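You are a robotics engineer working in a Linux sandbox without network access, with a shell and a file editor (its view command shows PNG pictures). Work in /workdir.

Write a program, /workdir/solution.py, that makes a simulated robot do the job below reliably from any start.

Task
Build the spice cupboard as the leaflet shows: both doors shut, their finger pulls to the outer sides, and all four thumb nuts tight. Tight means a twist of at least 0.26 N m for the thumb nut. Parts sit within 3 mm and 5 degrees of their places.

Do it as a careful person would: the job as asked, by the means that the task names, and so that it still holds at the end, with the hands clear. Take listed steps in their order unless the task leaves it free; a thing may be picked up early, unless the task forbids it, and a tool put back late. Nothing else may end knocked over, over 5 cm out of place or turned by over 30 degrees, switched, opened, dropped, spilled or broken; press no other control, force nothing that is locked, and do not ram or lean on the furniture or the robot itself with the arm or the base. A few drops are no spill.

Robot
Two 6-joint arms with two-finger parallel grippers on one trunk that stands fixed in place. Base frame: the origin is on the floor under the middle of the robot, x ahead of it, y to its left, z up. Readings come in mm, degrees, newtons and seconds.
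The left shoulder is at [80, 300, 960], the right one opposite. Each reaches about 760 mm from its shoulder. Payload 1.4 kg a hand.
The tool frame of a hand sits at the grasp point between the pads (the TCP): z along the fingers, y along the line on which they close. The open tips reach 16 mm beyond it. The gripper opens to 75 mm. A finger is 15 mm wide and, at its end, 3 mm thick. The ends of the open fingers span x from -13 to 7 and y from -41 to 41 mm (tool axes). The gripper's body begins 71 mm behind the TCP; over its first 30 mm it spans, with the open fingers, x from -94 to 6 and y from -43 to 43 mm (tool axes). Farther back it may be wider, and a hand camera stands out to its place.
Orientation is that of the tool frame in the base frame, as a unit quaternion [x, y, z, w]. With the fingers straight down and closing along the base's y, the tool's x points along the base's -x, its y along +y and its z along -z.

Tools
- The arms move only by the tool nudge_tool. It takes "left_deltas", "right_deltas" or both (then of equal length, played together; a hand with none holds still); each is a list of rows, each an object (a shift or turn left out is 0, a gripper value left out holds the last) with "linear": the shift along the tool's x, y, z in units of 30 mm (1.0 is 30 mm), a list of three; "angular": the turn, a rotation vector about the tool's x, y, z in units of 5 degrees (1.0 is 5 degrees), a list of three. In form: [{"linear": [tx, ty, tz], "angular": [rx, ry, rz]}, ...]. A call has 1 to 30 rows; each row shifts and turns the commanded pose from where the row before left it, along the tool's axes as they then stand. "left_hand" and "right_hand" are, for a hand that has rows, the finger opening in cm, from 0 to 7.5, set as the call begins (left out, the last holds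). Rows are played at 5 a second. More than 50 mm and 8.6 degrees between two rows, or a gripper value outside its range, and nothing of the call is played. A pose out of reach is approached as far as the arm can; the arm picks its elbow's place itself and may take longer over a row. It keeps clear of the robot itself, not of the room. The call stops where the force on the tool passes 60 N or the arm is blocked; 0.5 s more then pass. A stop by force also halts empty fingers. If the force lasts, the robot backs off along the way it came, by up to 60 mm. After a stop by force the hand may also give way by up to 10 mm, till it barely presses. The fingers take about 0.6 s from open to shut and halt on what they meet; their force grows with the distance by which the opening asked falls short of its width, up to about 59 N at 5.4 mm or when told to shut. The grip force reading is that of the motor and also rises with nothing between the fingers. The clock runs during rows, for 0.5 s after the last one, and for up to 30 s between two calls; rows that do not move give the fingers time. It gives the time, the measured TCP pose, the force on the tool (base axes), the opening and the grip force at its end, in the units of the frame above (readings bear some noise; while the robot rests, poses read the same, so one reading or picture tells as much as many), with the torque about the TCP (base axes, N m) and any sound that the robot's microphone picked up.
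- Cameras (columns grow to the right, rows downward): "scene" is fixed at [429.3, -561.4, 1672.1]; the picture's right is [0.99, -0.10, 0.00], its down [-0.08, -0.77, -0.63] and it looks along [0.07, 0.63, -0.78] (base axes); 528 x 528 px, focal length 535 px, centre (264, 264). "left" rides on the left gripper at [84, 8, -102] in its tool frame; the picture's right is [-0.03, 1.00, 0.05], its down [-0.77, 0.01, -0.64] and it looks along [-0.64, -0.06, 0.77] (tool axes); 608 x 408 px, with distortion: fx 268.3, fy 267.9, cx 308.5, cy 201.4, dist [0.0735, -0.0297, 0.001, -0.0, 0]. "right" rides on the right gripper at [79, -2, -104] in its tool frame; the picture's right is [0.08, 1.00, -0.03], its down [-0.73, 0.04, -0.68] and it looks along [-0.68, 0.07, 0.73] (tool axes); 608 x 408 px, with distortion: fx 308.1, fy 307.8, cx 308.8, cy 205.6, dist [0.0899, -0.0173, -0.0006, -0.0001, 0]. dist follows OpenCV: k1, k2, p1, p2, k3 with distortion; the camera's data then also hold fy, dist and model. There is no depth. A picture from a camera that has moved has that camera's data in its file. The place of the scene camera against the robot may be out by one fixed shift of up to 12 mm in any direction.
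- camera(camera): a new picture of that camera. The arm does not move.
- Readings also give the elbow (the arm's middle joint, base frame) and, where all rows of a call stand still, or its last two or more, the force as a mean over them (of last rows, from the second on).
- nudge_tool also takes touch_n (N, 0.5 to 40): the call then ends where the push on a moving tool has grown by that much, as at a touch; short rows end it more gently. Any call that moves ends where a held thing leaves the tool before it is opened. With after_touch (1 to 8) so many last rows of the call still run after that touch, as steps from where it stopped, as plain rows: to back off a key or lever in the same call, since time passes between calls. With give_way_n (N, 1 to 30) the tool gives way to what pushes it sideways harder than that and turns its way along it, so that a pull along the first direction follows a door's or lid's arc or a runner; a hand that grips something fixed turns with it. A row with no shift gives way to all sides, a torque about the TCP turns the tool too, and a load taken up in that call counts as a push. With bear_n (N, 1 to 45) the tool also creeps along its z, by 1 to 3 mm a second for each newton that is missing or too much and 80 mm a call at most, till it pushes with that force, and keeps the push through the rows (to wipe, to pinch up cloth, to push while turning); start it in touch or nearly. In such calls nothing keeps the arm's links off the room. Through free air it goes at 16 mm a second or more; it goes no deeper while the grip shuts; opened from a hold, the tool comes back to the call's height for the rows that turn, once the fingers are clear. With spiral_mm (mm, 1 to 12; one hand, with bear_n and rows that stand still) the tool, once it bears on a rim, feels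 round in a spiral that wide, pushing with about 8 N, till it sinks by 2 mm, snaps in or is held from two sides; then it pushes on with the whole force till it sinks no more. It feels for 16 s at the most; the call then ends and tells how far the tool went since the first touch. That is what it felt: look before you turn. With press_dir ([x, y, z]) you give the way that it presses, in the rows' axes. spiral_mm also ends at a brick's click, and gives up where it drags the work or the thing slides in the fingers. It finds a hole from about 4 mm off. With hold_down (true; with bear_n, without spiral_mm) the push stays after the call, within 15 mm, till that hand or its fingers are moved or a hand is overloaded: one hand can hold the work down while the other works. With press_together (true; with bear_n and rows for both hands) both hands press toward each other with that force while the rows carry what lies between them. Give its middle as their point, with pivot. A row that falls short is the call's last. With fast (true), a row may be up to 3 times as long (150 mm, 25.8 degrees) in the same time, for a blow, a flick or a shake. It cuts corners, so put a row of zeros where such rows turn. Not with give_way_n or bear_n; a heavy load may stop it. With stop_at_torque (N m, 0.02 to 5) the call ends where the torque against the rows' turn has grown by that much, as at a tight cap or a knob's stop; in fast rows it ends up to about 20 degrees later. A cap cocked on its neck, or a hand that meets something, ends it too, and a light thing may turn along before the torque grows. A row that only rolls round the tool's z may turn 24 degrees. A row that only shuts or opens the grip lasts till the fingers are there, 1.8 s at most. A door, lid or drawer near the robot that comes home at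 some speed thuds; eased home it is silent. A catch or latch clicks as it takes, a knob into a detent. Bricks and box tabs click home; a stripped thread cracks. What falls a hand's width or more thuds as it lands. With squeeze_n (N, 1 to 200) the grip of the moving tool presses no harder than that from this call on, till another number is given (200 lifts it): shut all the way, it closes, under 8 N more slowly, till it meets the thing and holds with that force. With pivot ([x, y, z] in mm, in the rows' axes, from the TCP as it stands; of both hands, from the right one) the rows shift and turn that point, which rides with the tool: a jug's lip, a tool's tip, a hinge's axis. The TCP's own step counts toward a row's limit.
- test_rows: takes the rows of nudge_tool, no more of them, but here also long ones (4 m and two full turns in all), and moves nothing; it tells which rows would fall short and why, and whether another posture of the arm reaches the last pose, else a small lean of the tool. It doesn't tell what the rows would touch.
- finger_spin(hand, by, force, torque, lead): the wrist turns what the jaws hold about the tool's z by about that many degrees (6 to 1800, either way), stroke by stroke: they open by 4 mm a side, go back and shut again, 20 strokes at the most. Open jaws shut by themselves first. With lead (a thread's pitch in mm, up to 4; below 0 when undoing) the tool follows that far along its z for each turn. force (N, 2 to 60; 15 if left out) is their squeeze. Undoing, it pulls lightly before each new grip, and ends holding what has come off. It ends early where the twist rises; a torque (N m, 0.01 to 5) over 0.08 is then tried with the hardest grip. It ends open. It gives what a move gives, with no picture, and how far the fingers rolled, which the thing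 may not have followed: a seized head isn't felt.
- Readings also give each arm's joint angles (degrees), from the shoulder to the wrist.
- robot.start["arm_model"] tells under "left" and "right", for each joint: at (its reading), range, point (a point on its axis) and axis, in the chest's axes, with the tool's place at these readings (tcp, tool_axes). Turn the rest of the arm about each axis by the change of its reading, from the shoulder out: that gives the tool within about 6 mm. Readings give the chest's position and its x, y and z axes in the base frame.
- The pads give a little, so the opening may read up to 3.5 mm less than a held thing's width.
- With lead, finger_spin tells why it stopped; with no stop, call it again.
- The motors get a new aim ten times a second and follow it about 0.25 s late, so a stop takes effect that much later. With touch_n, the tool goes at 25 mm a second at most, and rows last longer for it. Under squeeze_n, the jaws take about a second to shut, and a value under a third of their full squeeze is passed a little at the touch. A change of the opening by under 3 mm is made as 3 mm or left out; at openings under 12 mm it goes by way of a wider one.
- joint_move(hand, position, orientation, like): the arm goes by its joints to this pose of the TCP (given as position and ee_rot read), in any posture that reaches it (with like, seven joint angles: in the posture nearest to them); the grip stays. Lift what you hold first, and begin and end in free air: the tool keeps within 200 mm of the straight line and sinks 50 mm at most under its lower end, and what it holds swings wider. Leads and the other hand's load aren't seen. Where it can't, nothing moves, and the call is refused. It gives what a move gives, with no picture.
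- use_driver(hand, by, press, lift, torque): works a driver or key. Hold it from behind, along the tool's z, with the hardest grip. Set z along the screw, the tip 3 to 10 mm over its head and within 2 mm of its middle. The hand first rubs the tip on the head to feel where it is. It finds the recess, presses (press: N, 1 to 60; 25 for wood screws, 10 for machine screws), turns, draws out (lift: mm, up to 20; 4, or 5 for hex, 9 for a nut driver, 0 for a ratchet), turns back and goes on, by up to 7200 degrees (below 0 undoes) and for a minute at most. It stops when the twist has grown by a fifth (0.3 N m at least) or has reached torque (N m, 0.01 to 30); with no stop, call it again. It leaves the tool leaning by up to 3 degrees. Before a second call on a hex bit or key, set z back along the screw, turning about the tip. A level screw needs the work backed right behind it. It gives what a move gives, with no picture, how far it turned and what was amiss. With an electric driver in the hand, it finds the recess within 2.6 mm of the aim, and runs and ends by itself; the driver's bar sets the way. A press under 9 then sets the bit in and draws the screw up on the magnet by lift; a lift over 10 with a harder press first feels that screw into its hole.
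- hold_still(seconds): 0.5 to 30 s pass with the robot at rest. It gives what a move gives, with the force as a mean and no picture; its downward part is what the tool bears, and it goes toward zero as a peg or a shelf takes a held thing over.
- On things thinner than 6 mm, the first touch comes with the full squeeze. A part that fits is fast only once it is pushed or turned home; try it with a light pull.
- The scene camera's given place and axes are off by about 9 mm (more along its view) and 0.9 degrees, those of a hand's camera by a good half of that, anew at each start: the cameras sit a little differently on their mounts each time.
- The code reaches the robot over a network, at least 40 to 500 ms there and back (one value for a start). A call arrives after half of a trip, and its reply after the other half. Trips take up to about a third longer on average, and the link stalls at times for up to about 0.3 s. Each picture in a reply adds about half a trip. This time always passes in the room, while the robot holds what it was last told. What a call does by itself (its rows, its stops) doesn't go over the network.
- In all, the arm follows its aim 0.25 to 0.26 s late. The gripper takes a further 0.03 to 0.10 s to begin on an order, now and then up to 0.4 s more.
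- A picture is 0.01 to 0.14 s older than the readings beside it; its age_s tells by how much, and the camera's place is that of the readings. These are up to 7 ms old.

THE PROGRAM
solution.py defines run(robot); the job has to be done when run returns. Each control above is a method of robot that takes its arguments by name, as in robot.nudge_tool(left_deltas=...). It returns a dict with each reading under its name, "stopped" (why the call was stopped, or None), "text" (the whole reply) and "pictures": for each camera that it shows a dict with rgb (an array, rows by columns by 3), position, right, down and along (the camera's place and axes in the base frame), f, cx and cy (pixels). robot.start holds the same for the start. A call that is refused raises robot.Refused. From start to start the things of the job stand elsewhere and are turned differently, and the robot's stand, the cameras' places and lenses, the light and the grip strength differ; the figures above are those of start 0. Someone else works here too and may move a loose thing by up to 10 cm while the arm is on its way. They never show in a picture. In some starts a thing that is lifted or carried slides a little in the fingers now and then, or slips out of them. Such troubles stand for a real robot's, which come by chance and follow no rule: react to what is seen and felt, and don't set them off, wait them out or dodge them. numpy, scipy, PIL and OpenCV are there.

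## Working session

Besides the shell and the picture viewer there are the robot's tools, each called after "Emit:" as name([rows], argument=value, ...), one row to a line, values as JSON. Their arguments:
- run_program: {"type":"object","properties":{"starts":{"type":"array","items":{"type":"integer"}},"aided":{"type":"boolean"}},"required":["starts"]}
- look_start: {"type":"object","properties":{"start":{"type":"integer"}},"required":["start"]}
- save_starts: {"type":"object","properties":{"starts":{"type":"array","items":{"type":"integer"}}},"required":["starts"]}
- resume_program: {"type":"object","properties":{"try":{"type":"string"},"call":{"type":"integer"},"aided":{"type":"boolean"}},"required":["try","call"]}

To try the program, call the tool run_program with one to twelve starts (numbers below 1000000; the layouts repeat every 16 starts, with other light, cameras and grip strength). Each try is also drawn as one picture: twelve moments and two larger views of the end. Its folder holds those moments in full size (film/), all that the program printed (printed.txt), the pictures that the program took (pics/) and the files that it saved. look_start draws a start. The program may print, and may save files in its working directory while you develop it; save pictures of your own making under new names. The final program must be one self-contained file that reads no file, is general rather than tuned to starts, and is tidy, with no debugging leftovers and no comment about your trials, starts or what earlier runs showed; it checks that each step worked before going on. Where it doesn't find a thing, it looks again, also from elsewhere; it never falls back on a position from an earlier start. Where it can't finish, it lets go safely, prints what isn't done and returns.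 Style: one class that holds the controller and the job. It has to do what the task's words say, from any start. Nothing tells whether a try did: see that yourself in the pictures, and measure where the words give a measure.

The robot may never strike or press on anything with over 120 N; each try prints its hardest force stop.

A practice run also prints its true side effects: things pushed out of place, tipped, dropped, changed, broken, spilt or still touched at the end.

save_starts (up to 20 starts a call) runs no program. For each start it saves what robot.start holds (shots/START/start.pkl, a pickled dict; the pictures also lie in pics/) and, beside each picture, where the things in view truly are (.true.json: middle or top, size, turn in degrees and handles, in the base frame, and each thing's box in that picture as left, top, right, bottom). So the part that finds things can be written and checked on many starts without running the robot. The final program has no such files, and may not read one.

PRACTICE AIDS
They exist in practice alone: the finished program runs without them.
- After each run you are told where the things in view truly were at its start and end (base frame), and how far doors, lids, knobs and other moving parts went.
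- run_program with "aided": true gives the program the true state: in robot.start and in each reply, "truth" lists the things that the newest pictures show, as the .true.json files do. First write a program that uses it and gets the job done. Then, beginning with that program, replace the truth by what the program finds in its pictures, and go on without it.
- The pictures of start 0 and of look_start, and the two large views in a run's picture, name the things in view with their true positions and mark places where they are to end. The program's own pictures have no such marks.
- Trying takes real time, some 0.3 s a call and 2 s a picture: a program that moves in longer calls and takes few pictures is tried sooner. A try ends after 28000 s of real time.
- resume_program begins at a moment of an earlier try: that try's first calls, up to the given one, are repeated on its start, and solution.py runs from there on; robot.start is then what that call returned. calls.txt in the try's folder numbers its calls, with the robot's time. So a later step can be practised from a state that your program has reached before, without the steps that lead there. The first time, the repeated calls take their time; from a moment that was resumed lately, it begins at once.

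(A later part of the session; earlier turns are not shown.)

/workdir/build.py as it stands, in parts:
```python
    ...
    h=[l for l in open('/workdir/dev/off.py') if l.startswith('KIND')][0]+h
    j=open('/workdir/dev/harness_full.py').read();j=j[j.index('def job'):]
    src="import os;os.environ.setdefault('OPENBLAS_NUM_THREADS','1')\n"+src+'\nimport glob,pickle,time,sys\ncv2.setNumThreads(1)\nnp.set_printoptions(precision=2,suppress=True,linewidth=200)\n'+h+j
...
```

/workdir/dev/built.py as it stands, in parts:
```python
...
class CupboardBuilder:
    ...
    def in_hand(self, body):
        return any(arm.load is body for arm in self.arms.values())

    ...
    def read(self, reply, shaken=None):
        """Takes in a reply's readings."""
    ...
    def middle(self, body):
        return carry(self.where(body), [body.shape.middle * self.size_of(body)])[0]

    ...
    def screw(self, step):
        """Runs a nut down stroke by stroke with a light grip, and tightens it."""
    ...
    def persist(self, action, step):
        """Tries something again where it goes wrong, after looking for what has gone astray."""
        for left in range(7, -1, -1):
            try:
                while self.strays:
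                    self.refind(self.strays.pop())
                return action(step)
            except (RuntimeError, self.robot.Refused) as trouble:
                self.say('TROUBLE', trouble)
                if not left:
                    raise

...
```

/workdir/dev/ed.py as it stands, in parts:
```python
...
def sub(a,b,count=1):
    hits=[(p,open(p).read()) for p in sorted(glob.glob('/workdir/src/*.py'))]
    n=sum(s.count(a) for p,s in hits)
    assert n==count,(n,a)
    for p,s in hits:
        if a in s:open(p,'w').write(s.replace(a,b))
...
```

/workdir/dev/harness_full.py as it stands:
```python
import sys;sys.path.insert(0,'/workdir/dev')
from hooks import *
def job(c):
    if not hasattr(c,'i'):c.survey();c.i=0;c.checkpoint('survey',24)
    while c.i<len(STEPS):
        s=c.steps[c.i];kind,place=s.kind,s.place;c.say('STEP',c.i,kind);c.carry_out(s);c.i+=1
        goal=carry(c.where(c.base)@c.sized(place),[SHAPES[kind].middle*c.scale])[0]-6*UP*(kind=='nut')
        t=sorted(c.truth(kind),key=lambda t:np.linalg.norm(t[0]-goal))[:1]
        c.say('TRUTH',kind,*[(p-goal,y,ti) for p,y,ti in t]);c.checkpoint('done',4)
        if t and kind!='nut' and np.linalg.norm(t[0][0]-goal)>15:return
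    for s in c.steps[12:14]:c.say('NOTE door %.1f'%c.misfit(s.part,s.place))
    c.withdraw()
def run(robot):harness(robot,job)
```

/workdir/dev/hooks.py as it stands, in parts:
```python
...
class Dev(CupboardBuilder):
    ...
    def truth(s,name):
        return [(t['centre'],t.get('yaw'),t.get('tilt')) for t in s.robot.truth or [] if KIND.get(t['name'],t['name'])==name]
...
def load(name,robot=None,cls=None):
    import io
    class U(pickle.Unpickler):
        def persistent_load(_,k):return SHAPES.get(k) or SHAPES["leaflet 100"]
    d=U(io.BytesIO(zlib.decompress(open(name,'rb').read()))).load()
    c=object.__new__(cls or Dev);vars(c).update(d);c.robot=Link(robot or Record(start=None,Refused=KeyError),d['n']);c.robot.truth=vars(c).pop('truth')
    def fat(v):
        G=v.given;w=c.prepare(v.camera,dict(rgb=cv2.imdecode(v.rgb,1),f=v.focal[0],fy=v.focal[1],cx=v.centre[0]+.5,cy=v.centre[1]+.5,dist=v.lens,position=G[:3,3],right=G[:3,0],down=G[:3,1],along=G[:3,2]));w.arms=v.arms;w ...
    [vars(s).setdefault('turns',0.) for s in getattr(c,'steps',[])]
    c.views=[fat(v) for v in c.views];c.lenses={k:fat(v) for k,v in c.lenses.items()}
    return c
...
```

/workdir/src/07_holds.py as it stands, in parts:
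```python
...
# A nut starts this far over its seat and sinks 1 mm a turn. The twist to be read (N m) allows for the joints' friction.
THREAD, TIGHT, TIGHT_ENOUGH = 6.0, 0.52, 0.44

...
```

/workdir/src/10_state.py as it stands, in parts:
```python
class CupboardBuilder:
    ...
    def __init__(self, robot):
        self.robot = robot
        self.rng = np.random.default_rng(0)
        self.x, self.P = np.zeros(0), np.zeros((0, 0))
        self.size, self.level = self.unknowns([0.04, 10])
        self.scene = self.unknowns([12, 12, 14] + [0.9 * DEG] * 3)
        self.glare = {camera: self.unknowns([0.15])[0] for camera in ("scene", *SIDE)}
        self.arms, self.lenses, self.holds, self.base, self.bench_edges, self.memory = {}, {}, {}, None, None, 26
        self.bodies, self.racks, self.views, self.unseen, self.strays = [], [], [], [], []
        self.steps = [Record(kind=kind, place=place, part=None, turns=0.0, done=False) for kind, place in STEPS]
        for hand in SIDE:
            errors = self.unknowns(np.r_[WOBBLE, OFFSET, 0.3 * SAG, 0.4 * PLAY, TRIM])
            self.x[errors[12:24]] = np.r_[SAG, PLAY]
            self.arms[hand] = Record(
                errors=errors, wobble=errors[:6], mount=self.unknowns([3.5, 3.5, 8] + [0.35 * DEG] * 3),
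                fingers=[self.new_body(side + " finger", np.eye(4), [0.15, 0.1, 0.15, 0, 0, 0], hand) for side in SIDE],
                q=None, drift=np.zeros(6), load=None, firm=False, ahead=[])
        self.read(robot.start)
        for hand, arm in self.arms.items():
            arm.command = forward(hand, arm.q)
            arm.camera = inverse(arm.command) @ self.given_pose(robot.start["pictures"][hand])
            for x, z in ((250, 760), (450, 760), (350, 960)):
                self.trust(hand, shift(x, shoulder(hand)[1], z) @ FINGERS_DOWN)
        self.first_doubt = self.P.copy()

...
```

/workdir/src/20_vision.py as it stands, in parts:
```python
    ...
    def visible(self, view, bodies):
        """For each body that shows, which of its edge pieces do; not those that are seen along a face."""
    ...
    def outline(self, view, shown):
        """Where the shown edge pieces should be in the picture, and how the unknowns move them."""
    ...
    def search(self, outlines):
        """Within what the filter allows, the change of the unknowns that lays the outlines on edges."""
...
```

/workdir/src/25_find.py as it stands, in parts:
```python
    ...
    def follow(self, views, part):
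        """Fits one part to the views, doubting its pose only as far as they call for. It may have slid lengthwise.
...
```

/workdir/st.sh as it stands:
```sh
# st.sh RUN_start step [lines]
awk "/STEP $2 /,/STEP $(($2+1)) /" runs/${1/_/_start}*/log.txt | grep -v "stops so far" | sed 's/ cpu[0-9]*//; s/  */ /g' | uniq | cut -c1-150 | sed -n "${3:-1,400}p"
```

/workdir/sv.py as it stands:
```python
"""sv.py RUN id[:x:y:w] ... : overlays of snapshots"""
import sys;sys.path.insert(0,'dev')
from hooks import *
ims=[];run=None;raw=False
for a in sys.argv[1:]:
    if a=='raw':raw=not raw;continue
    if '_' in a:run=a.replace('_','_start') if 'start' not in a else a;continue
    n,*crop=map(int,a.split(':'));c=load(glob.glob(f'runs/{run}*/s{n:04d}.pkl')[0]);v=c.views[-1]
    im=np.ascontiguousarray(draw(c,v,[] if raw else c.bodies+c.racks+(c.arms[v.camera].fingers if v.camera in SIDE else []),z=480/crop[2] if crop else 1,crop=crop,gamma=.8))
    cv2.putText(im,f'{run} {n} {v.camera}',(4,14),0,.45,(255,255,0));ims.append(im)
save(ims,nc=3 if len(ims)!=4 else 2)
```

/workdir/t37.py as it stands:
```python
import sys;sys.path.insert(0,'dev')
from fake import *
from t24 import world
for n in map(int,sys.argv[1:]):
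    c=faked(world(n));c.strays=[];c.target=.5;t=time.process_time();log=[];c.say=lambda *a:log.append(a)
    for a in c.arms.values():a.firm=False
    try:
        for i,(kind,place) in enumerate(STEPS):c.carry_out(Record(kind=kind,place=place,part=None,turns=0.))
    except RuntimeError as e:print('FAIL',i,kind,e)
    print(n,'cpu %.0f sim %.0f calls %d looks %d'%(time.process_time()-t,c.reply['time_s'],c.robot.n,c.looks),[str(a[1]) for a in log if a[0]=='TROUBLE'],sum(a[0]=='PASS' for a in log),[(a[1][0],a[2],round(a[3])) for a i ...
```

```bash
cd /workdir && for a in "128 19" "139 17" "139 18" "132 2" "139 2"; do set -- $a; echo == $a; sh st.sh 023_$1 $2 | grep "REPORT\|PLAN" | sed 's/REPORT //; s/ [0-9]*s\]/]/; s/ open.*//' | cut -c1-100; done
```

```text
== 128 19
[1460] PLAN nut right 1.1487713068010303 95 0.0
[1489] hover nut [-0.11 0.52 16.02 -0.19 -0.15 0.05] F [-1.2, 0.0, -0.7]
[1490] ENTRY 0 1.7 nut [ 2.32 0.07 9.35 0.5 -1.13 -0.2 ] F [6.0, 2.1, 1.6]
[1494] hover nut [-0.95 -0.12 14.44 -0.07 -0.03 -0.01] F [1.8, -0.5, 0.4]
[1496] ENTRY 1 2.2 nut [ 2.33 0.4 8.84 0.82 -1.39 -0.23] F [-0.5, -0.1, 0.3]
[1505] hover nut [ 1. -1.35 14.45 0.04 -0.14 -0.19] F [-0.7, -0.6, -0.6]
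[1506] ENTRY 2 2.2 nut [ 4.03 -0.29 8.85 0.51 -1.11 -0.35] F [2.3, 1.3, 1.9]
[1511] hover nut [-1.43 -0.81 15.02 0.17 -0. -0.16] F [1.7, -0.3, -0.3]
[1512] ENTRY 3 1.8 nut [ 1.78 -0.66 9.3 0.44 -1.11 -0.33] F [1.9, -0.2, 2.8]
[1520] hover nut [ 0.84 0.43 13.79 -0.09 0.06 -0.16] F [-1.4, -0.4, 0.7]
[1521] ENTRY 4 2.2 nut [ 4.52 0.71 8.87 0.54 -1.18 -0.02] F [-1.0, -1.2, 1.8]
[1529] hover nut [-1.83 -0.24 13.55 0. -0.12 0.05] F [-1.8, -0.6, -0.6]
[1530] ENTRY 5 2.1 nut [ 1.91 -1.05 8.94 0.53 -1.15 -0.27] F [0.3, -0.2, 0.9]
[1540] hover nut [-0.68 0.17 15.18 -0.44 0.72 0.21] F [1.0, 0.0, -0.1]
[1542] ENTRY 0 11.5 nut [ 0.15 -1.6 -0.43 -0.17 0.35 -0.25] F [1.4, 0.9, 0.6]
[1543] down nut [ 0.26 -1.3 -0.57 0.24 -0.18 -0.31] F [0.4, 0.4, 0.8]
[1548] SEAT True 0.33 nut [ 0.11 0.01 0.07 -0. -0.03 0. ] F [-0.9, 1.5, 0.0]
[1680] SEAT None 3.14 door [ 0. -0. 0. 0. 0. 0.] F [0.8, -1.1, 0.5]
[1684] SEAT True 0.84 door [-0.03 0.42 0.54 -0.08 0.93 0.19] F [-0.2, 0.8, 0.3]
[1688] SEAT True 0.76 door [0.09 0.45 0.39 0.04 0.9 0.06] F [0.3, 0.2, 1.1]
[1690] SEAT True 0.39 door [-0.01 0.29 1.3 0.01 -0.14 0.12] F [0.3, 0.2, 1.1]
== 139 17
[848] PLAN nut right 1.0262665087697826 256 0.0
[871] hover nut [-1.09 0.77 10.16 0.15 0.15 0.02] F [1.4, 1.0, 1.1]
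[872] ENTRY 0 1.6 nut [ 3. -0.44 7.27 0.47 -0.79 -0.3 ] F [-0.6, -0.4, 1.5]
[876] hover nut [-0.59 -0.57 12.47 0.01 0.08 0.03] F [0.4, 1.6, 0.8]
[877] ENTRY 1 1.8 nut [ 2.42 -0.59 7.11 0.3 -0.97 -0.41] F [-1.9, -1.0, 1.7]
[887] hover nut [ 0.57 -0.4 11.16 0.08 -0.06 -0.09] F [2.4, 1.3, 0.0]
[888] ENTRY 2 1.3 nut [ 2.92 -1.76 7.62 0.42 -0.91 -0.34] F [1.8, 1.5, 0.6]
[892] hover nut [-0.35 0.58 13.37 0.07 -0.01 0.07] F [1.6, 1.9, 0.2]
[893] ENTRY 3 1.7 nut [ 1.58 -0.35 7.2 0.11 -0.8 -0.26] F [0.2, 0.7, -0.5]
[903] hover nut [ 1.11 0.09 13.66 -0.2 0.04 -0.13] F [1.1, 1.3, 0.3]
[904] ENTRY 4 1.8 nut [ 3.82 -0.28 7.07 0.43 -1.01 -0.2 ] F [-1.0, -0.1, -0.1]
[912] hover nut [-1.4 -0.53 11.77 0.14 0.18 -0.03] F [1.8, 0.1, 0.3]
[914] ENTRY 5 7.4 nut [-0.26 -1.94 1.55 0.16 -0.18 -0.23] F [3.9, 2.3, 1.0]
[915] down nut [-0.09 -1.93 1.27 -0.01 -0.3 -0.04] F [2.8, 1.3, 1.5]
[920] SEAT True 0.28 nut [ 0.15 -0.73 0.5 0.15 0.05 -0.03] F [0.5, 0.8, 0.9]
== 139 18
[1059] PLAN nut left 0.9776848821779187 217 0.0
[1082] hover nut [-0.13 -0.28 15.43 -0.1 0.05 -0.24] F [-1.8, -0.4, -0.2]
[1084] ENTRY 0 2.7 nut [ 0.22 -0.59 9.43 -0.36 -0.72 -0.27] F [-0.9, 1.0, 2.6]
[1087] hover nut [-0.61 -0.68 14.85 -0.44 -0.15 -0.21] F [-1.3, 0.3, -1.2]
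[1089] ENTRY 1 2.7 nut [-0.18 -0.39 9.42 -0.3 -0.82 -0.05] F [-1.9, 0.8, 0.2]
[1093] hover nut [-0.25 -0.07 16. -0.35 -0.37 0.03] F [-0.7, 0.3, -0.7]
[1094] ENTRY 2 2.3 nut [ 0.53 -0.62 9.84 -0.41 -0.83 -0.27] F [-0.9, 1.2, 2.3]
[1099] hover nut [-0.72 -0.22 16.39 -0.08 -0.19 -0.09] F [-0.7, 0.9, -0.2]
[1100] ENTRY 3 2.2 nut [ 1.09 -2.59 9.86 -0.59 -1.07 -0.38] F [-0.2, 0.1, 1.7]
[1106] hover nut [ 1.14 -0.29 15.05 -0.17 0.01 -0.09] F [-0.7, 0.2, 0.3]
[1107] ENTRY 4 2.0 nut [ 2.95 -1.58 10.08 -0.37 -1.14 -0.2 ] F [1.1, 0.4, 1.5]
[1111] hover nut [-1.42 -0.37 16.13 0.01 -0.09 -0.03] F [-0.6, 0.2, -0.8]
[1113] ENTRY 5 7.1 nut [-1.11 -0.06 4.97 0.06 -0.39 -0.36] F [-0.7, 0.1, 0.6]
[1114] down nut [-0.4 0.09 0.97 -0.13 0.01 0.34] F [0.4, 1.6, 1.2]
[1119] SEAT True 0.21 nut [ 0.64 -0.45 0.79 0.04 0.14 -0.04] F [0.0, -0.4, -1.6]
== 132 2
[114] PLAN post left 1.713104421824816 1 0.0
[143] hover post [ 0.76 -0.32 160.88 -0.06 -0.13 -0.07] F [-0.1, -0.5, -0.1]
[145] ENTRY 0 2.6 post [ 1.72 -2.53 154.57 -0.44 -1.05 -0.16] F [0.2, 0.9, -1.2]
[149] hover post [ -0.27 -0.47 159.91 -0.05 0.03 -0.01] F [0.5, 0.7, -1.1]
[151] ENTRY 1 2.9 post [ 1.09 -3.07 154.34 -0.59 -0.89 -0.19] F [0.2, 0.9, 0.0]
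[157] hover post [ 0.01 -1.46 160.51 0.13 -0. -0.04] F [0.3, -0.2, -0.3]
[159] ENTRY 2 3.1 post [ 2.23 -3.72 154.13 -0.56 -1.05 -0.11] F [-0.6, 0.1, -0.2]
[164] hover post [ -1.39 0.7 160.92 0.07 0.11 0.1 ] F [-0.5, -0.3, -0.9]
[166] ENTRY 3 3.2 post [ 0.79 -3.7 154.03 -0.64 -1. -0.36] F [1.0, -0.1, -1.4]
[172] hover post [ 1.55 -0.51 160.79 -0.16 -0.19 -0.06] F [1.0, -1.0, -0.4]
[174] ENTRY 4 3.4 post [ 2.71 -2.56 153.83 -0.3 -0.92 -0.19] F [-0.2, -0.3, -0.1]
[178] hover post [ -1.06 0.08 159.69 0.08 0.02 0.16] F [0.1, 0.5, -0.3]
[180] ENTRY 5 3.2 post [ -0.77 -2.99 154.02 -0.42 -0.79 -0.45] F [0.5, -0.7, 0.1]
[197] hover post [ 0.47 0.36 159.88 0.09 0.13 0.07] F [0.4, 0.4, 0.6]
[199] ENTRY 0 7.6 post [ -0.77 -0.73 149.53 0.07 -0.33 -0.43] F [0.3, 1.1, 0.3]
[201] down post [ 0.46 -0.64 1.21 0.14 -0.54 0.07] F [-1.5, 0.3, 1.9]
[206] SEAT True 0.29 post [ 0.38 0.1 -0.99 -0.33 0.65 0.31] F [2.3, -0.8, -1.3]
== 139 2
[115] PLAN post left 0.888801911019435 4 0.0
[140] hover post [ -0.31 0.46 178.21 0.08 0.12 -0.01] F [0.5, -1.3, 0.7]
[142] ENTRY 0 3.1 post [ 5.73 -2.23 171.92 -0.21 -1.28 -0.33] F [0.8, -0.4, 0.6]
[149] hover post [ -1.19 0.35 178.74 -0.01 -0.01 0.06] F [-0.1, -1.0, -0.3]
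[151] ENTRY 1 3.1 post [ 5.14 -1.79 171.89 -0.13 -1.41 -0.32] F [1.4, 0.3, 0.7]
[156] hover post [ 0.47 0.2 178.09 0.12 0.12 0.19] F [1.0, 0.2, -1.2]
[158] ENTRY 2 3.3 post [ 3.98 -2.21 171.77 -0.3 -1.17 -0.16] F [-0.2, 0.6, -0.6]
[163] hover post [ -1.22 0.9 178.3 -0.03 0.21 -0.11] F [-0.1, -0.5, -0.2]
[165] ENTRY 3 8.3 post [ -0.07 -0.29 166.78 0.1 -0.3 -0.22] F [0.7, -0.1, 0.2]
[167] down post [ 0.36 0.17 -0.21 0.34 -0.2 -0.06] F [-1.5, 0.1, 3.4]
[172] SEAT True 0.20 post [-0.08 0.23 0.11 0.07 0.11 0.35] F [1.4, -0.1, -0.3]
```

```bash
cd /workdir && cat > t75.py <<'EOF'
import glob,re,collections,numpy as np
np.set_printoptions(precision=1,suppress=True)
R=collections.defaultdict(list)
for f in sorted(glob.glob('runs/019*/log.txt')+glob.glob('runs/02*/log.txt')):
    for l in open(f):
        if '] WAY' in l:hand=l.split()[4]
        m=re.search(r'REPORT hover ([a-z ]+) \[(.*?)\]',l)
        if m:h=np.array(m[2].split(),float)
        m=re.search(r'ENTRY (\d) (\S+) ([a-z ]+) \[(.*?)\]',l)
        if m:e=np.array(m[4].split(),float);R[m[3]].append((float(m[2])>4,*h[:2],*(e-h)[:2],int(m[1]),hand=='left'))
for k,v in R.items():
    v=np.array(v,float);print('%-12s'%k,'x:',*['%d/%d'%(v[m,0].sum(),m.sum()) for a,b in zip([-9,-1.2,-.6,-.2,.2,.6],[-1.2,-.6,-.2,.2,.6,9]) for m in[(v[:,1]>=a)&(v[:,1]<b)]],
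      ' try:',*['%d/%d'%(v[m,0].sum(),m.sum()) for a in range(6) for m in[v[:,5]==a]],' fail drift',*[v[(v[:,0]==0)&(v[:,6]==s),3:5].mean(0) for s in(1,0) if ((v[:,0]==0)&(v[:,6]==s)).any()],' y(inward-):',*['%d/%d'%(v[m,0].sum(),m.sum()) for y in[v[:,2]*(2*v[:,6]-1)] for a,b in zip([-9,-.6,-.2,.2,.6],[-.6,-.2,.2,.6,9]) for m in[(y>=a)&(y<b)]])
EOF
python t75.py
```

```text
post         x: 3/10 18/29 33/44 48/59 32/41 11/19  try: 121/150 19/29 3/9 2/6 0/4 0/4  fail drift [ 3.  -2.4] [4.6 0.4]  y(inward-): 12/24 43/56 42/56 37/49 11/17
long plank   x: 1/1 4/5 13/16 30/37 7/8 7/11  try: 53/64 7/9 0/2 1/2 1/1 0/0  fail drift [-0.1 -1.8] [ 1.  -0.8]  y(inward-): 2/3 17/19 21/26 18/24 4/6
short plank  x: 1/1 9/10 26/29 43/48 30/33 9/9  try: 107/118 10/11 1/1 0/0 0/0 0/0  fail drift [-2.  -2.3] [-0.8 -2.5]  y(inward-): 5/5 23/27 46/49 38/41 6/8
track        x: 0/0 2/4 4/4 15/16 7/7 3/5  try: 30/32 1/2 0/1 0/1 0/0 0/0  fail drift [ 2.1 -1.1]  y(inward-): 2/3 9/10 14/16 4/4 2/3
shelf        x: 1/1 4/4 6/6 11/11 3/4 3/3  try: 27/28 1/1 0/0 0/0 0/0 0/0  fail drift [ 0.5 -4.1]  y(inward-): 2/2 8/8 11/11 4/4 3/4
door         x: 2/2 4/6 15/15 14/15 10/11 4/8  try: 42/49 6/7 1/1 0/0 0/0 0/0  fail drift [-0.2  1.2]  y(inward-): 3/3 0/0 0/0 0/0 1/1
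top          x: 0/0 1/1 6/6 6/6 8/9 1/1  try: 22/23 0/0 0/0 0/0 0/0 0/0  fail drift [ 1.5 -0.5]  y(inward-): 3/3 7/7 5/5 5/6 2/2
rail         x: 0/1 0/0 5/5 11/12 3/4 3/8  try: 21/26 1/4 0/0 0/0 0/0 0/0  fail drift [ 1.5 -2. ] [ 2.3 -1.9]  y(inward-): 2/4 8/12 5/5 7/7 0/2
nut          x: 5/8 11/21 22/32 20/30 12/20 9/15  try: 62/81 10/19 1/9 3/8 1/5 2/4  fail drift [ 1.3 -1.9] [ 2.9 -0.4]  y(inward-): 4/11 22/38 25/37 21/29 7/11
```

```bash
cd /workdir && grep "TROUBLE" runs/01[6-9]*/log.txt runs/02*/log.txt | sed 's/runs\/\(...\)_start\([0-9]*\).*TROUBLE /\1_\2 /' | uniq -c | awk '{n=$1;r=$2;$1="";$2="";a[$0]=a[$0]" "r(n>1?"x"n:"")} END{for(k in a)print k":"a[k]}' | sort | cut -c1-170; ls -d runs/01[6-9]* runs/02* | wc -l
```

```text
60awk: cmd. line:1: error: attempt to use non-function `r' in function call
```

```bash
cd /workdir && cat > tr.py <<'EOF'
import glob,re,collections,sys
A=collections.defaultdict(collections.Counter)
for f in sorted(glob.glob('runs/*/log.txt')):
    if f[5:8]>=sys.argv[1]:
        for l in open(f):
            if 'TROUBLE' in l:A[l.split('TROUBLE ')[1].strip()[:50]][f[6:8]+'_'+f.split('start')[1].split('/')[0]]+=1
            elif 'heard' in l:A[l.split('heard')[1].strip()[:14]][f[6:8]+'_'+f.split('start')[1].split('/')[0]]+=1
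for k in sorted(A):print(k,':',*[r+('x%d'%n)*(n>1) for r,n in A[k].items()])
EOF
python tr.py 016 | cut -c1-200
```

```text
: thud', 'stop : 18_75
: thud'] : 18_65 19_81 20_100
a nut does not get tight : 19_95x3 22_114 22_119x5
no door was found : 19_82x3
no nut was found : 19_80x5
no post was found : 20_97x5
no shelf was found : 18_78x2
no track was found : 20_99
the door does not go in : 18_69x2
the door has slipped out of the fingers : 19_82
the door is not seen where it should be : 19_81 19_88
the door is out of reach : 19_81x4 19_82x3 19_88x4
the long plank has moved away : 20_100 22_116
the long plank has not stayed at its place : 20_100 20_96 22_116
the long plank is out of reach : 20_100 20_96x4 22_116x3
the nut has moved away : 20_106
the nut is not seen where it should be : 23_128x2
the post did not come between the fingers : 23_128
the post has moved away : 22_113x4
the post has not stayed at its place : 20_97
the post is out of reach : 20_97
the rail does not go in : 23_127x2
the rail has moved away : 20_98
the rail is not seen where it should be : 23_127x6
the shelf did not come between the fingers : 18_78x2
the shelf has slipped out of the fingers : 20_96
the top has moved away : 22_120
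the track did not come between the fingers : 19_83x2 19_90 23_122x2
the track has moved away : 23_122
the track has slipped out of the fingers : 20_105
the track is out of reach : 19_81 19_83x3 19_90x4 20_104x5 20_99x4 23_127
there is no way for the left arm : 22_115x5
```

```bash
cd /workdir && for r in 023_132 023_128 023_135 022_114 022_119; do echo == $r; sh st.sh $r 4 | grep "REPORT\|WAY\|NOTE\|ASTRAY\|HEIGHT\|LEFT\|TRUTH" | sed 's/REPORT //; s/ [0-9]*s\]/]/; s/\(\.[0-9]\)[0-9]*/\1/g' | grep -v "NOTE feel" | cut -c1-105; done; sed -n '/def placings/,/def prospects/p' src/40_plan.py
```

```text
== 023_132
[245] WAY left inf 0.0 0.0 3.4
[258] LEFT left tip 0 slant -10 gap 2.6 (2.6) end 25/60 room 25 lag 4
[258] WAY right 1.9 0.0 35.8 5.5
[271] hover long plank [ -0.1 0.2 130.7 -0.0 -0.0 -0. ] F [-1.4, 0.4, 0.1] open 58.1
[273] ENTRY 0 5.1 long plank [ 1.0 -1.4 121.8 0.3 -0.2 -0.1] F [0.8, -0.1, 0.1] open 58.1
[274] ASTRAY 8.9
[275] WAY right 1.9 0.0 35.9 5.5
[282] NOTE slid 9
[283] WAY right 2.3 0.0 35.9 5.6
[299] hover long plank [ -0.2 0.3 130.3 -0.1 0.0 0.0] F [3.5, 2.1, -1.0] open 58.1
[301] ENTRY 0 4.6 long plank [ 0.9 -2.1 121.9 0.6 -0.4 -0.4 ] F [1.9, 0.6, -0.6] open 58.1
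[302] ASTRAY 8.6
[303] WAY right 2.4 0.0 35.9 5.6
[310] NOTE slid 6
[311] WAY right inf 0.0 0.0 5.7
[323] LEFT right tip 0 slant 0 gap 3.0 (3.0) end 25/60 room 17 lag 2
[323] WAY left inf 0.0 0.0 5.6
[337] LEFT left tip 0 slant -10 gap 2.6 (2.6) end 25/60 room 20 lag 1
[337] WAY right inf 0.0 0.0 3.2
[350] LEFT right tip 0 slant 0 gap 2.3 (2.3) end 25/60 room 26 lag 6
[350] WAY left 2.0 0.0 35.9 5.4
[364] hover long plank [ 1.4 0.1 132.1 -0.0 -0.1 0.0] F [0.7, -0.8, -0.1] open 58.1
[366] ENTRY 0 6.3 long plank [ -0.3 -2.2 121.2 -0.0 -0.1 -0.3] F [-1.9, 0.1, -0.6] open 58.1
[367] ASTRAY 1.8
[367] HEIGHT 36.4 35.9
[367] down long plank [-1.1 -1.6 36.2 0.1 0.0 -0.3] F [1.8, -0.9, -0.5] open 58.1
[370] LEFT left tip 0 slant 0 gap 2.7 (2.7) end 3/60 room 12 lag 3
[372] SEAT True 0.5 long plank [-0. -0.0 -0.4 0.0 0.2 -0.2] F [2.0, -1.7, -2.2] open 66.1
[372] TRUTH long plank (array([ 0.2 , -0.7 , -0.1]), 90.0, 0)
== 023_128
[226] WAY left inf 0.0 0.0 3.0
[240] LEFT left tip 0 slant 0 gap 3.1 (3.1) end 24/60 room 24 lag 6
[240] WAY right 1.8 0.0 36.6 5.3
[254] hover long plank [ 1.2 0.3 139.0 0.0 -0.5 0.0] F [-2.2, -1.2, 0.3] open 59.1
[256] ENTRY 0 6.7 long plank [ -0.0 -0.2 123.0 0.1 0.0 -0.2] F [5.4, 4.5, -3.3] open 59.1
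[257] ASTRAY 2.8
[257] HEIGHT 51.4 36.6
[259] HEIGHT 49.5 36.6
[261] HEIGHT 45.8 36.6
[263] down long plank [ 1.8 -1.2 42.9 0.7 -1.1 -0.5] F [3.3, 3.1, -2.4] open 59.4
[266] LEFT right tip 0 slant 10 gap 4.1 (4.1) end 7/60 room 16 lag 2
[268] SEAT True 0.5 long plank [-0.8 0.0 0.4 -0.0 -0.5 0.0] F [0.8, 0.3, 1.3] open 5.3
[268] TRUTH long plank (array([-2.8, 0.8, -0.6]), 103.0, 0)
== 023_135
[207] WAY left inf 0.0 0.0 3.3
[222] LEFT left tip 0 slant -10 gap 3.3 (3.3) end 25/60 room 12 lag 4
[222] WAY right 2.4 0.0 38.0 2.9
[238] hover long plank [ 0.1 -0.2 138.4 0.0 0.0 0.0] F [-0.2, 0.7, -1.7] open 61.4
[240] ENTRY 0 5.1 long plank [ 1.2 -1.2 128.8 0.5 -0.3 -0.1] F [0.2, 0.7, -1.1] open 61.4
[241] ASTRAY 1.1
[241] HEIGHT 43.1 38.0
[243] HEIGHT 44.6 38.0
[245] HEIGHT 43.0 38.0
[247] down long plank [ 1.4 -1.1 40.3 0.5 -0.0 -0.3] F [0.0, 0.3, 0.2] open 61.4
[250] LEFT right tip 0 slant 0 gap -0.2 (-0.2) end 8/60 room 11 lag 6
[252] SEAT True 0.5 long plank [ 0.1 0.1 -0.1 0.0 -0.0 0.2 ] F [-1.2, -0.4, -0.4] open 6.7
[252] TRUTH long plank (array([-1. , -1.1, -0.6]), -96.0, 0)
== 022_114
[201] WAY left inf 0.0 0.0 3.0
[215] WAY right 1.8 0.0 36.8 3.3
[230] hover long plank [ 0.2 0.1 134.4 -0.1 -0.0 -0.0] F [0.5, -0.3, 0.6] open 59.6
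[232] ENTRY 0 5.1 long plank [ 0.5 -0.0 124.6 0.5 -0.0 0.0] F [2.4, 0.6, -0.9] open 59.6
[233] ASTRAY 3.1
[233] HEIGHT 77.8 36.8
[235] HEIGHT 46.0 36.8
[237] HEIGHT 44.5 36.8
[239] down long plank [ 2.2 -0.5 41.2 0.3 -0.4 -0.0] F [-0.2, 0.4, 0.0] open 59.9
[244] SEAT True 0.5 long plank [-0.0 0.2 0.3 -0. -0.2 -0.0] F [-0.5, 0.3, -0.6] open 5.9
[244] TRUTH long plank (array([-0.0, 0.6 , -0.4]), 96.0, 0)
== 022_119
[203] WAY left inf 0.0 0.0 3.3
[216] WAY right 2.1 0.0 38.0 5.2
[229] hover long plank [ -0.1 0.2 137.8 -0.0 -0.0 0.0] F [-0.8, -0.6, -0.8] open 61.6
[231] ENTRY 0 6.6 long plank [ 0.2 -1.3 127.7 0.2 -0.1 -0.2 ] F [1.1, 1.0, -0.8] open 61.6
[232] ASTRAY 3.8
[232] HEIGHT 71.5 38.0
[234] HEIGHT 71.7 38.0
[236] HEIGHT 50.1 38.0
[238] down long plank [ 3.2 -0.6 45.7 0.8 -1.1 -0.8] F [-2.6, -1.1, 1.1] open 62.0
[243] SEAT True 0.5 long plank [0.0 0.0 0.1 0.1 0.1 0.3] F [0.9, 0.5, 0.6] open 6.6
[243] TRUTH long plank (array([ 0.6, 1.0, -0.0]), 84.0, 0)
    def placings(self, hand, part, place, tools, widths, slack=0.0):
        """For each grasp: the cost of fitting the part with it, the lean, and the height of letting go."""
        fit = FITS[part.kind]
        entry = (fit.entry - place[2, 3]) * self.scale
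        heights = np.r_[entry + 8, np.linspace(max(entry - 8, 0), 0, 1 + int(entry / 14), False), min(4, entry / 4), 0]
        cost, leans, ends = np.full(len(tools), np.inf), np.zeros(len(tools)), np.zeros(len(tools))
        obstacles = self.obstacles(part)
        stations = shift(0, (0, -DOOR_AJAR)[:1 + (part.kind == "door")], 0)
        for lean in self.leans(fit.lean):
            rows, worst = np.flatnonzero(cost > abs(lean) * fit.lean_cost), np.zeros(len(cost))
            for height in heights[:2 if lean and "plank" in part.kind else None]:
                way = self.raised(part, place, height, lean) @ stations @ tools[rows, None]
                worst[rows] = np.maximum(worst[rows], self.strain(hand, way, widths[rows] + 7, obstacles, slack))
                rows = rows[worst[rows] < np.inf]
                if height < entry and height <= fit.slide * self.scale + 0.5:
                    may_topple = height > (4 if part.kind == "track" else entry - 16 * ("plank" in part.kind))
                    new = worst[rows] + abs(lean) * fit.lean_cost + height / 25 + (height / 70) ** 2 + 8 * may_topple
                    better = new < cost[rows]
                    cost[rows[better]], leans[rows[better]], ends[rows[better]] = new[better], lean, height
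        return cost, leans, ends

    def prospects(self, part, place):
```

```bash
cd /workdir && sh st.sh 023_132 4 | sed -n '/^\[26[0-9]/,/^\[283/p' | cut -c1-130; python sv.py 023_132 273 301 366
```

```text
[261 688s] look right 0.96/563
[263 694s] look left long plank 0.80/178 0.82/2378 0.89/465
[263 694s] watch [3.58 1.08 0.83] [0.31 0.66 0.3 ] moved [ 1.75 -0.05 -0.18] [ 0.79 -0.05 -0.19]
[266 705s] settle [ 0.4 1.5 18. ] [ 0.1 -1.9 -0.3] [-0.7 0.5 -3.6] -> 0.84
[267 709s] settle [ 0. -0.2 28.3] -> 0.81
[268 709s] look right 0.92/1000
[270 713s] look left long plank 0.76/178 0.80/6113 0.93/258
[270 713s] watch [0.35 0.66 0.31] [0.2 0.39 0.13] moved [ 0.93 -0.56 0.12] [ 0.63 -0.56 0.1 ]
[271 717s] settle [ 0.3 -0.1 1.2] -> 0.42
[271 717s] REPORT hover long plank [ -0.16 0.21 130.74 -0.07 -0.06 -0. ] F [-1.4, 0.4, 0.1] open 58.1
[273 722s] look left long plank 0.97/178 0.81/5972 0.90/215
[273 722s] REPORT ENTRY 0 5.1 long plank [ 1.02 -1.49 121.81 0.38 -0.27 -0.14] F [0.8, -0.1, 0.1] open 58.1
[274 730s] ASTRAY 8.983407582196062
[275 734s] WAY right 1.9237121308039686 0.0 35.91405155922173 5.565524587344946
[278 741s] look right 0.87/401
[280 746s] look left long plank 0.93/178 0.90/1474 0.87/482
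[280 746s] watch [5.64 3.06 0.75] [0.39 0.79 0.44] moved [-7.36 -0.81 0.3 ] [ 3.54 -0.56 0.01]
[282 752s] look left long plank 1.00/178 0.81/1015 0.84/347
[282 752s] watch [0.39 0.79 0.44] [0.34 0.29 0.14] moved [-0.15 0.49 0.77] [-0.22 0.48 0.07]
[282 752s] NOTE slid 9
[283 754s] WAY right 2.31941362090879 0.0 35.91341304145405 5.634063506796956
```

View /workdir/v/a.png

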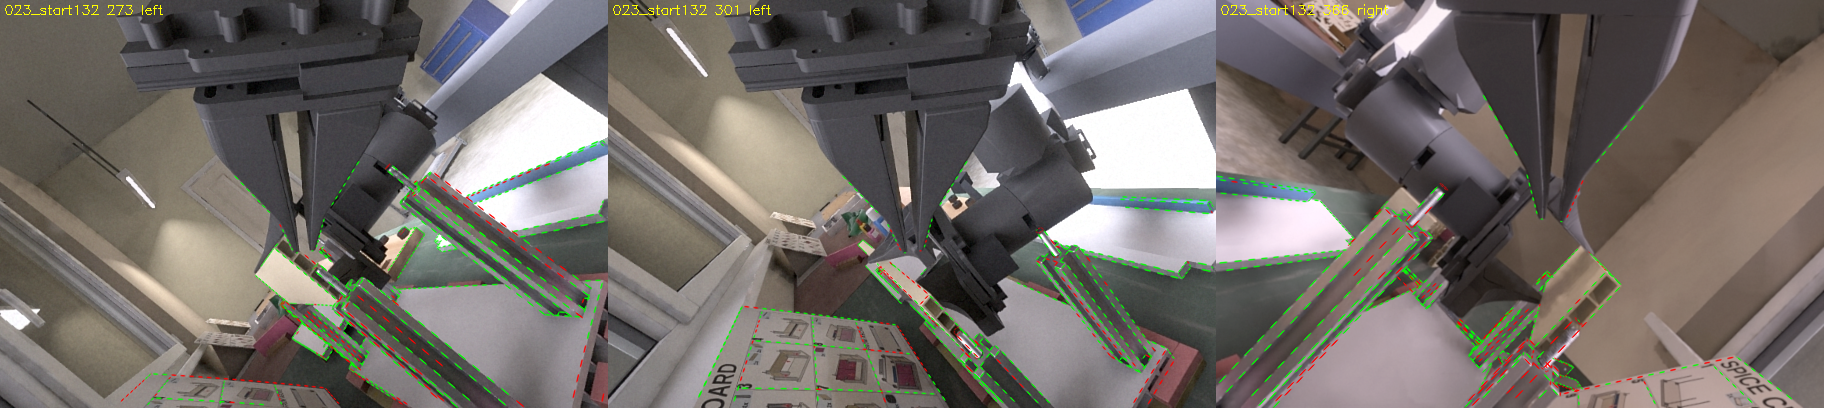

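```bash
cd /workdir && sed -n 1,32p src/10_state.py && python - <<'EOF'
import sys;sys.path.insert(0,'dev')
from ed import *
sub("except (RuntimeError, self.robot.Refused) as trouble:","except self.troubles as trouble:",3)
sub("        self.steps = [Record(","        self.troubles = RuntimeError, ValueError, IndexError, robot.Refused\n        self.steps = [Record(")
sub("6.0, 0.52, 0.44","6.0, 0.55, 0.46")
EOF
sed -n 38,51p dev/hooks.py | cut -c1-250; cat dev/fake.py | cut -c1-200 | head -30
```

```text
class CupboardBuilder:
    """The controller and the job."""

    def __init__(self, robot):
        self.robot = robot
        self.rng = np.random.default_rng(0)
        self.x, self.P = np.zeros(0), np.zeros((0, 0))
        self.size, self.level = self.unknowns([0.04, 10])
        self.scene = self.unknowns([12, 12, 14] + [0.9 * DEG] * 3)
        self.glare = {camera: self.unknowns([0.15])[0] for camera in ("scene", *SIDE)}
        self.arms, self.lenses, self.holds, self.base, self.bench_edges, self.memory = {}, {}, {}, None, None, 26
        self.bodies, self.racks, self.views, self.unseen, self.strays = [], [], [], [], []
        self.steps = [Record(kind=kind, place=place, part=None, turns=0.0, done=False) for kind, place in STEPS]
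        for hand in SIDE:
            errors = self.unknowns(np.r_[WOBBLE, OFFSET, 0.3 * SAG, 0.4 * PLAY, TRIM])
            self.x[errors[12:24]] = np.r_[SAG, PLAY]
            self.arms[hand] = Record(
                errors=errors, wobble=errors[:6], mount=self.unknowns([3.5, 3.5, 8] + [0.35 * DEG] * 3),
                fingers=[self.new_body(side + " finger", np.eye(4), [0.15, 0.1, 0.15, 0, 0, 0], hand) for side in SIDE],
                q=None, drift=np.zeros(6), load=None, firm=False, ahead=[])
        self.read(robot.start)
        for hand, arm in self.arms.items():
            arm.command = forward(hand, arm.q)
            arm.camera = inverse(arm.command) @ self.given_pose(robot.start["pictures"][hand])
            for x, z in ((250, 760), (450, 760), (350, 960)):
                self.trust(hand, shift(x, shoulder(hand)[1], z) @ FINGERS_DOWN)
        self.first_doubt = self.P.copy()

    # ------------------------------------------------------------ what is known

        def at():return carry(inverse(s.where(s.base))@s.where(part),points)
        a,p=sd(),at();g=super().watch(hand,part,points);s.say('watch',a,sd(),'moved',*(at()-p)[:2]);return g
    def dump(s,name,nv):
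        def slim(v):return Record(**{**vars(v),'rgb':cv2.imencode('.png',v.rgb.astype(np.uint8))[1],'distance':None,'colours':None})
        d={k:v for k,v in vars(s).items() if k!='robot'}
        d['views']=[slim(v) for v in s.views[-nv:]];d['lenses']={k:slim(v) for k,v in s.lenses.items()} if nv>1 else {}
        d['reply']={k:v for k,v in s.reply.items() if k!='pictures'};d['n']=s.robot.n;d['truth']=s.robot.truth
        class P(pickle.Pickler):
            def persistent_id(_,o):return IDS.get(id(o))
        import io;b=io.BytesIO();P(b).dump(d);open(name,'wb').write(zlib.compress(b.getvalue(),1))
    def checkpoint(s,tag,nv=2):s.dump(f'c{s.robot.n:04d}.pkl',nv);s.say('CHECKPOINT',tag)
    def truth(s,name):
        return [(t['centre'],t.get('yaw'),t.get('tilt')) for t in s.robot.truth or [] if KIND.get(t['name'],t['name'])==name]
IDS={id(v):k for k,v in SHAPES.items()}
"""kinematic stand-in for the robot, to catch slips in the code before a run"""
from hooks import *
class Fake:
    Refused=KeyError;start=None
    def __init__(s,c):
        s.c=c;s.t=0;s.T={h:forward(h,a.q) for h,a in c.arms.items()};s.g={h:a.opening for h,a in c.arms.items()};s.w=10;s.tq=0
        for h,a in c.arms.items():a.command=s.T[h]
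    def nudge_tool(s,**k):
        r={'text':'','stopped':None};s.tq=(s.tq+.1)%1
        for h,sd in SIDE.items():
            for row in k.get(h+'_deltas',[]):
                assert np.linalg.norm(row['linear'])*30<50 and np.linalg.norm(row['angular'])*5<8.6,row
                s.T[h]=s.T[h]@motion(np.r_[np.array(row['linear'])*30,np.array(row['angular'])*5*DEG]);s.t+=.2
            if h+'_hand' in k:s.g[h]=k[h+'_hand']*10 or s.w
            q=backward(h,s.T[h])/DEG
            r.update({h+'_joint angles':[-sd*q[0],q[1],0,q[2],q[3],90+sd*q[4],sd*q[5]],h+'_position':s.T[h][:3,3].copy(),h+'_ee_rot':Rotation.from_matrix(s.T[h][:3,:3]).as_quat(),h+'_opening':s.g[h],h
        s.t+=.7;r['time_s']=s.t;return r
def faked(c):
    f=Fake(c);c.robot=Link(f);c.dump=lambda *a:0;c.looks=0
    def look(*a):c.looks+=1;return True
    c.look=look;c.follow=lambda *a:True;c.unsure=lambda *a:.1;take=c.take
    def t(hand,part,k,*a):f.w=c.grasps(part).width[k]-.7;return take(hand,part,k,*a)
    c.take=t
    for v in c.views:v.place=np.eye(4)
    return c
```

```bash
cd /workdir && sed -i "s/d={k:v for k,v in vars(s).items() if k!='robot'}/d={k:v for k,v in vars(s).items() if k not in('robot','troubles')}/; s/^    \[vars(s).setdefault('turns',0.)/    c.troubles=(RuntimeError,c.robot.Refused);[vars(s).setdefault('turns',0.)/" dev/hooks.py && sed -i "s/    def look(\*a):c.looks+=1;return True/    def look(cam,p=None):c.looks+=1;setattr(p or Record(),'quality',1);return True/" dev/fake.py && python - <<'EOF'
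p='/workdir/dev/harness_full.py';s=open(p).read()
s=s.replace("    for s in c.steps[12:14]","    if c.robot.truth:c.screw(c.steps[16])\n    for s in c.steps[12:14]")
open(p,'w').write(s)
EOF
ls runs/023_start131 | grep -v "^[sc][0-9]*.pkl"; python build.py dev; (python t37.py 5 > v/o1 2>&1 & python - > v/o2 2>&1 <<'EOF'
import sys;sys.path.insert(0,'dev')
from hooks import *
for n in (343,710,715,723,725,733):
    c=load(f'runs/023_start127/s{n:04d}.pkl');part=[b for b in c.bodies if b.kind=='rail'][0];t=time.time()
    print(n,c.follow(c.views[-1:],part),part.quality,(c.middle(part)-c.truth('rail')[0][0]),time.time()-t)
c=load('runs/023_start118/c1237.pkl');v=c.views[-1];e=c.outline(v,c.visible(v,[b for b in c.bodies if not c.in_hand(b)]));t=time.time()
for k in range(600):c.search([e])
print('ok',time.time()-t)
EOF
wait); cat v/o1 v/o2
```

```text
calls.txt
film
film.png
log.txt
pics
printed.txt
solution.py
undefined set()
5 cpu 129 sim 2105 calls 730 looks 314 [] 6 [('l', 180.0, 10), ('l', 82.5, 40), ('l', 187.5, 0), ('l', 150.0, 20)]
343 True 0.9736430825268743 [-0.41  4.31  1.58] 0.4335353374481201
710 True 0.9587402016999215 [-0.53 -0.24  3.24] 0.4126269817352295
715 True 0.9658737933054151 [-1.03  0.21  2.72] 0.4106605052947998
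723 True 0.9098771965552057 [-0.38 -0.88  0.59] 0.6560549736022949
725 True 0.9608003401728272 [-0.85  0.26  0.05] 0.7138392925262451
733 True 0.8844071246877553 [-0.68  1.34 -1.99] 0.6810061931610107
ok 2.6961939334869385
```

```bash
cd /workdir && python build.py dev && wc -l solution.py src/*.py && free -m && df -h . | tail -1 && ls runs | tail -12
```

```text
undefined set()
  2308 solution.py
   157 src/00_head.py
   228 src/05_shapes.py
    92 src/07_holds.py
   208 src/10_state.py
   251 src/20_vision.py
   400 src/25_find.py
   219 src/30_motion.py
   156 src/40_plan.py
   510 src/50_job.py
  4529 total
               total        used        free      shared  buff/cache   available
Mem:            3983         467        2689          13        1118        3516
Swap:              0           0           0
/dev/vda        252G   22G   60G  27% /
022_start120
022_start123
023_start118
023_start121
023_start122
023_start124
023_start127
023_start128
023_start131
023_start132
023_start135
023_start139
```

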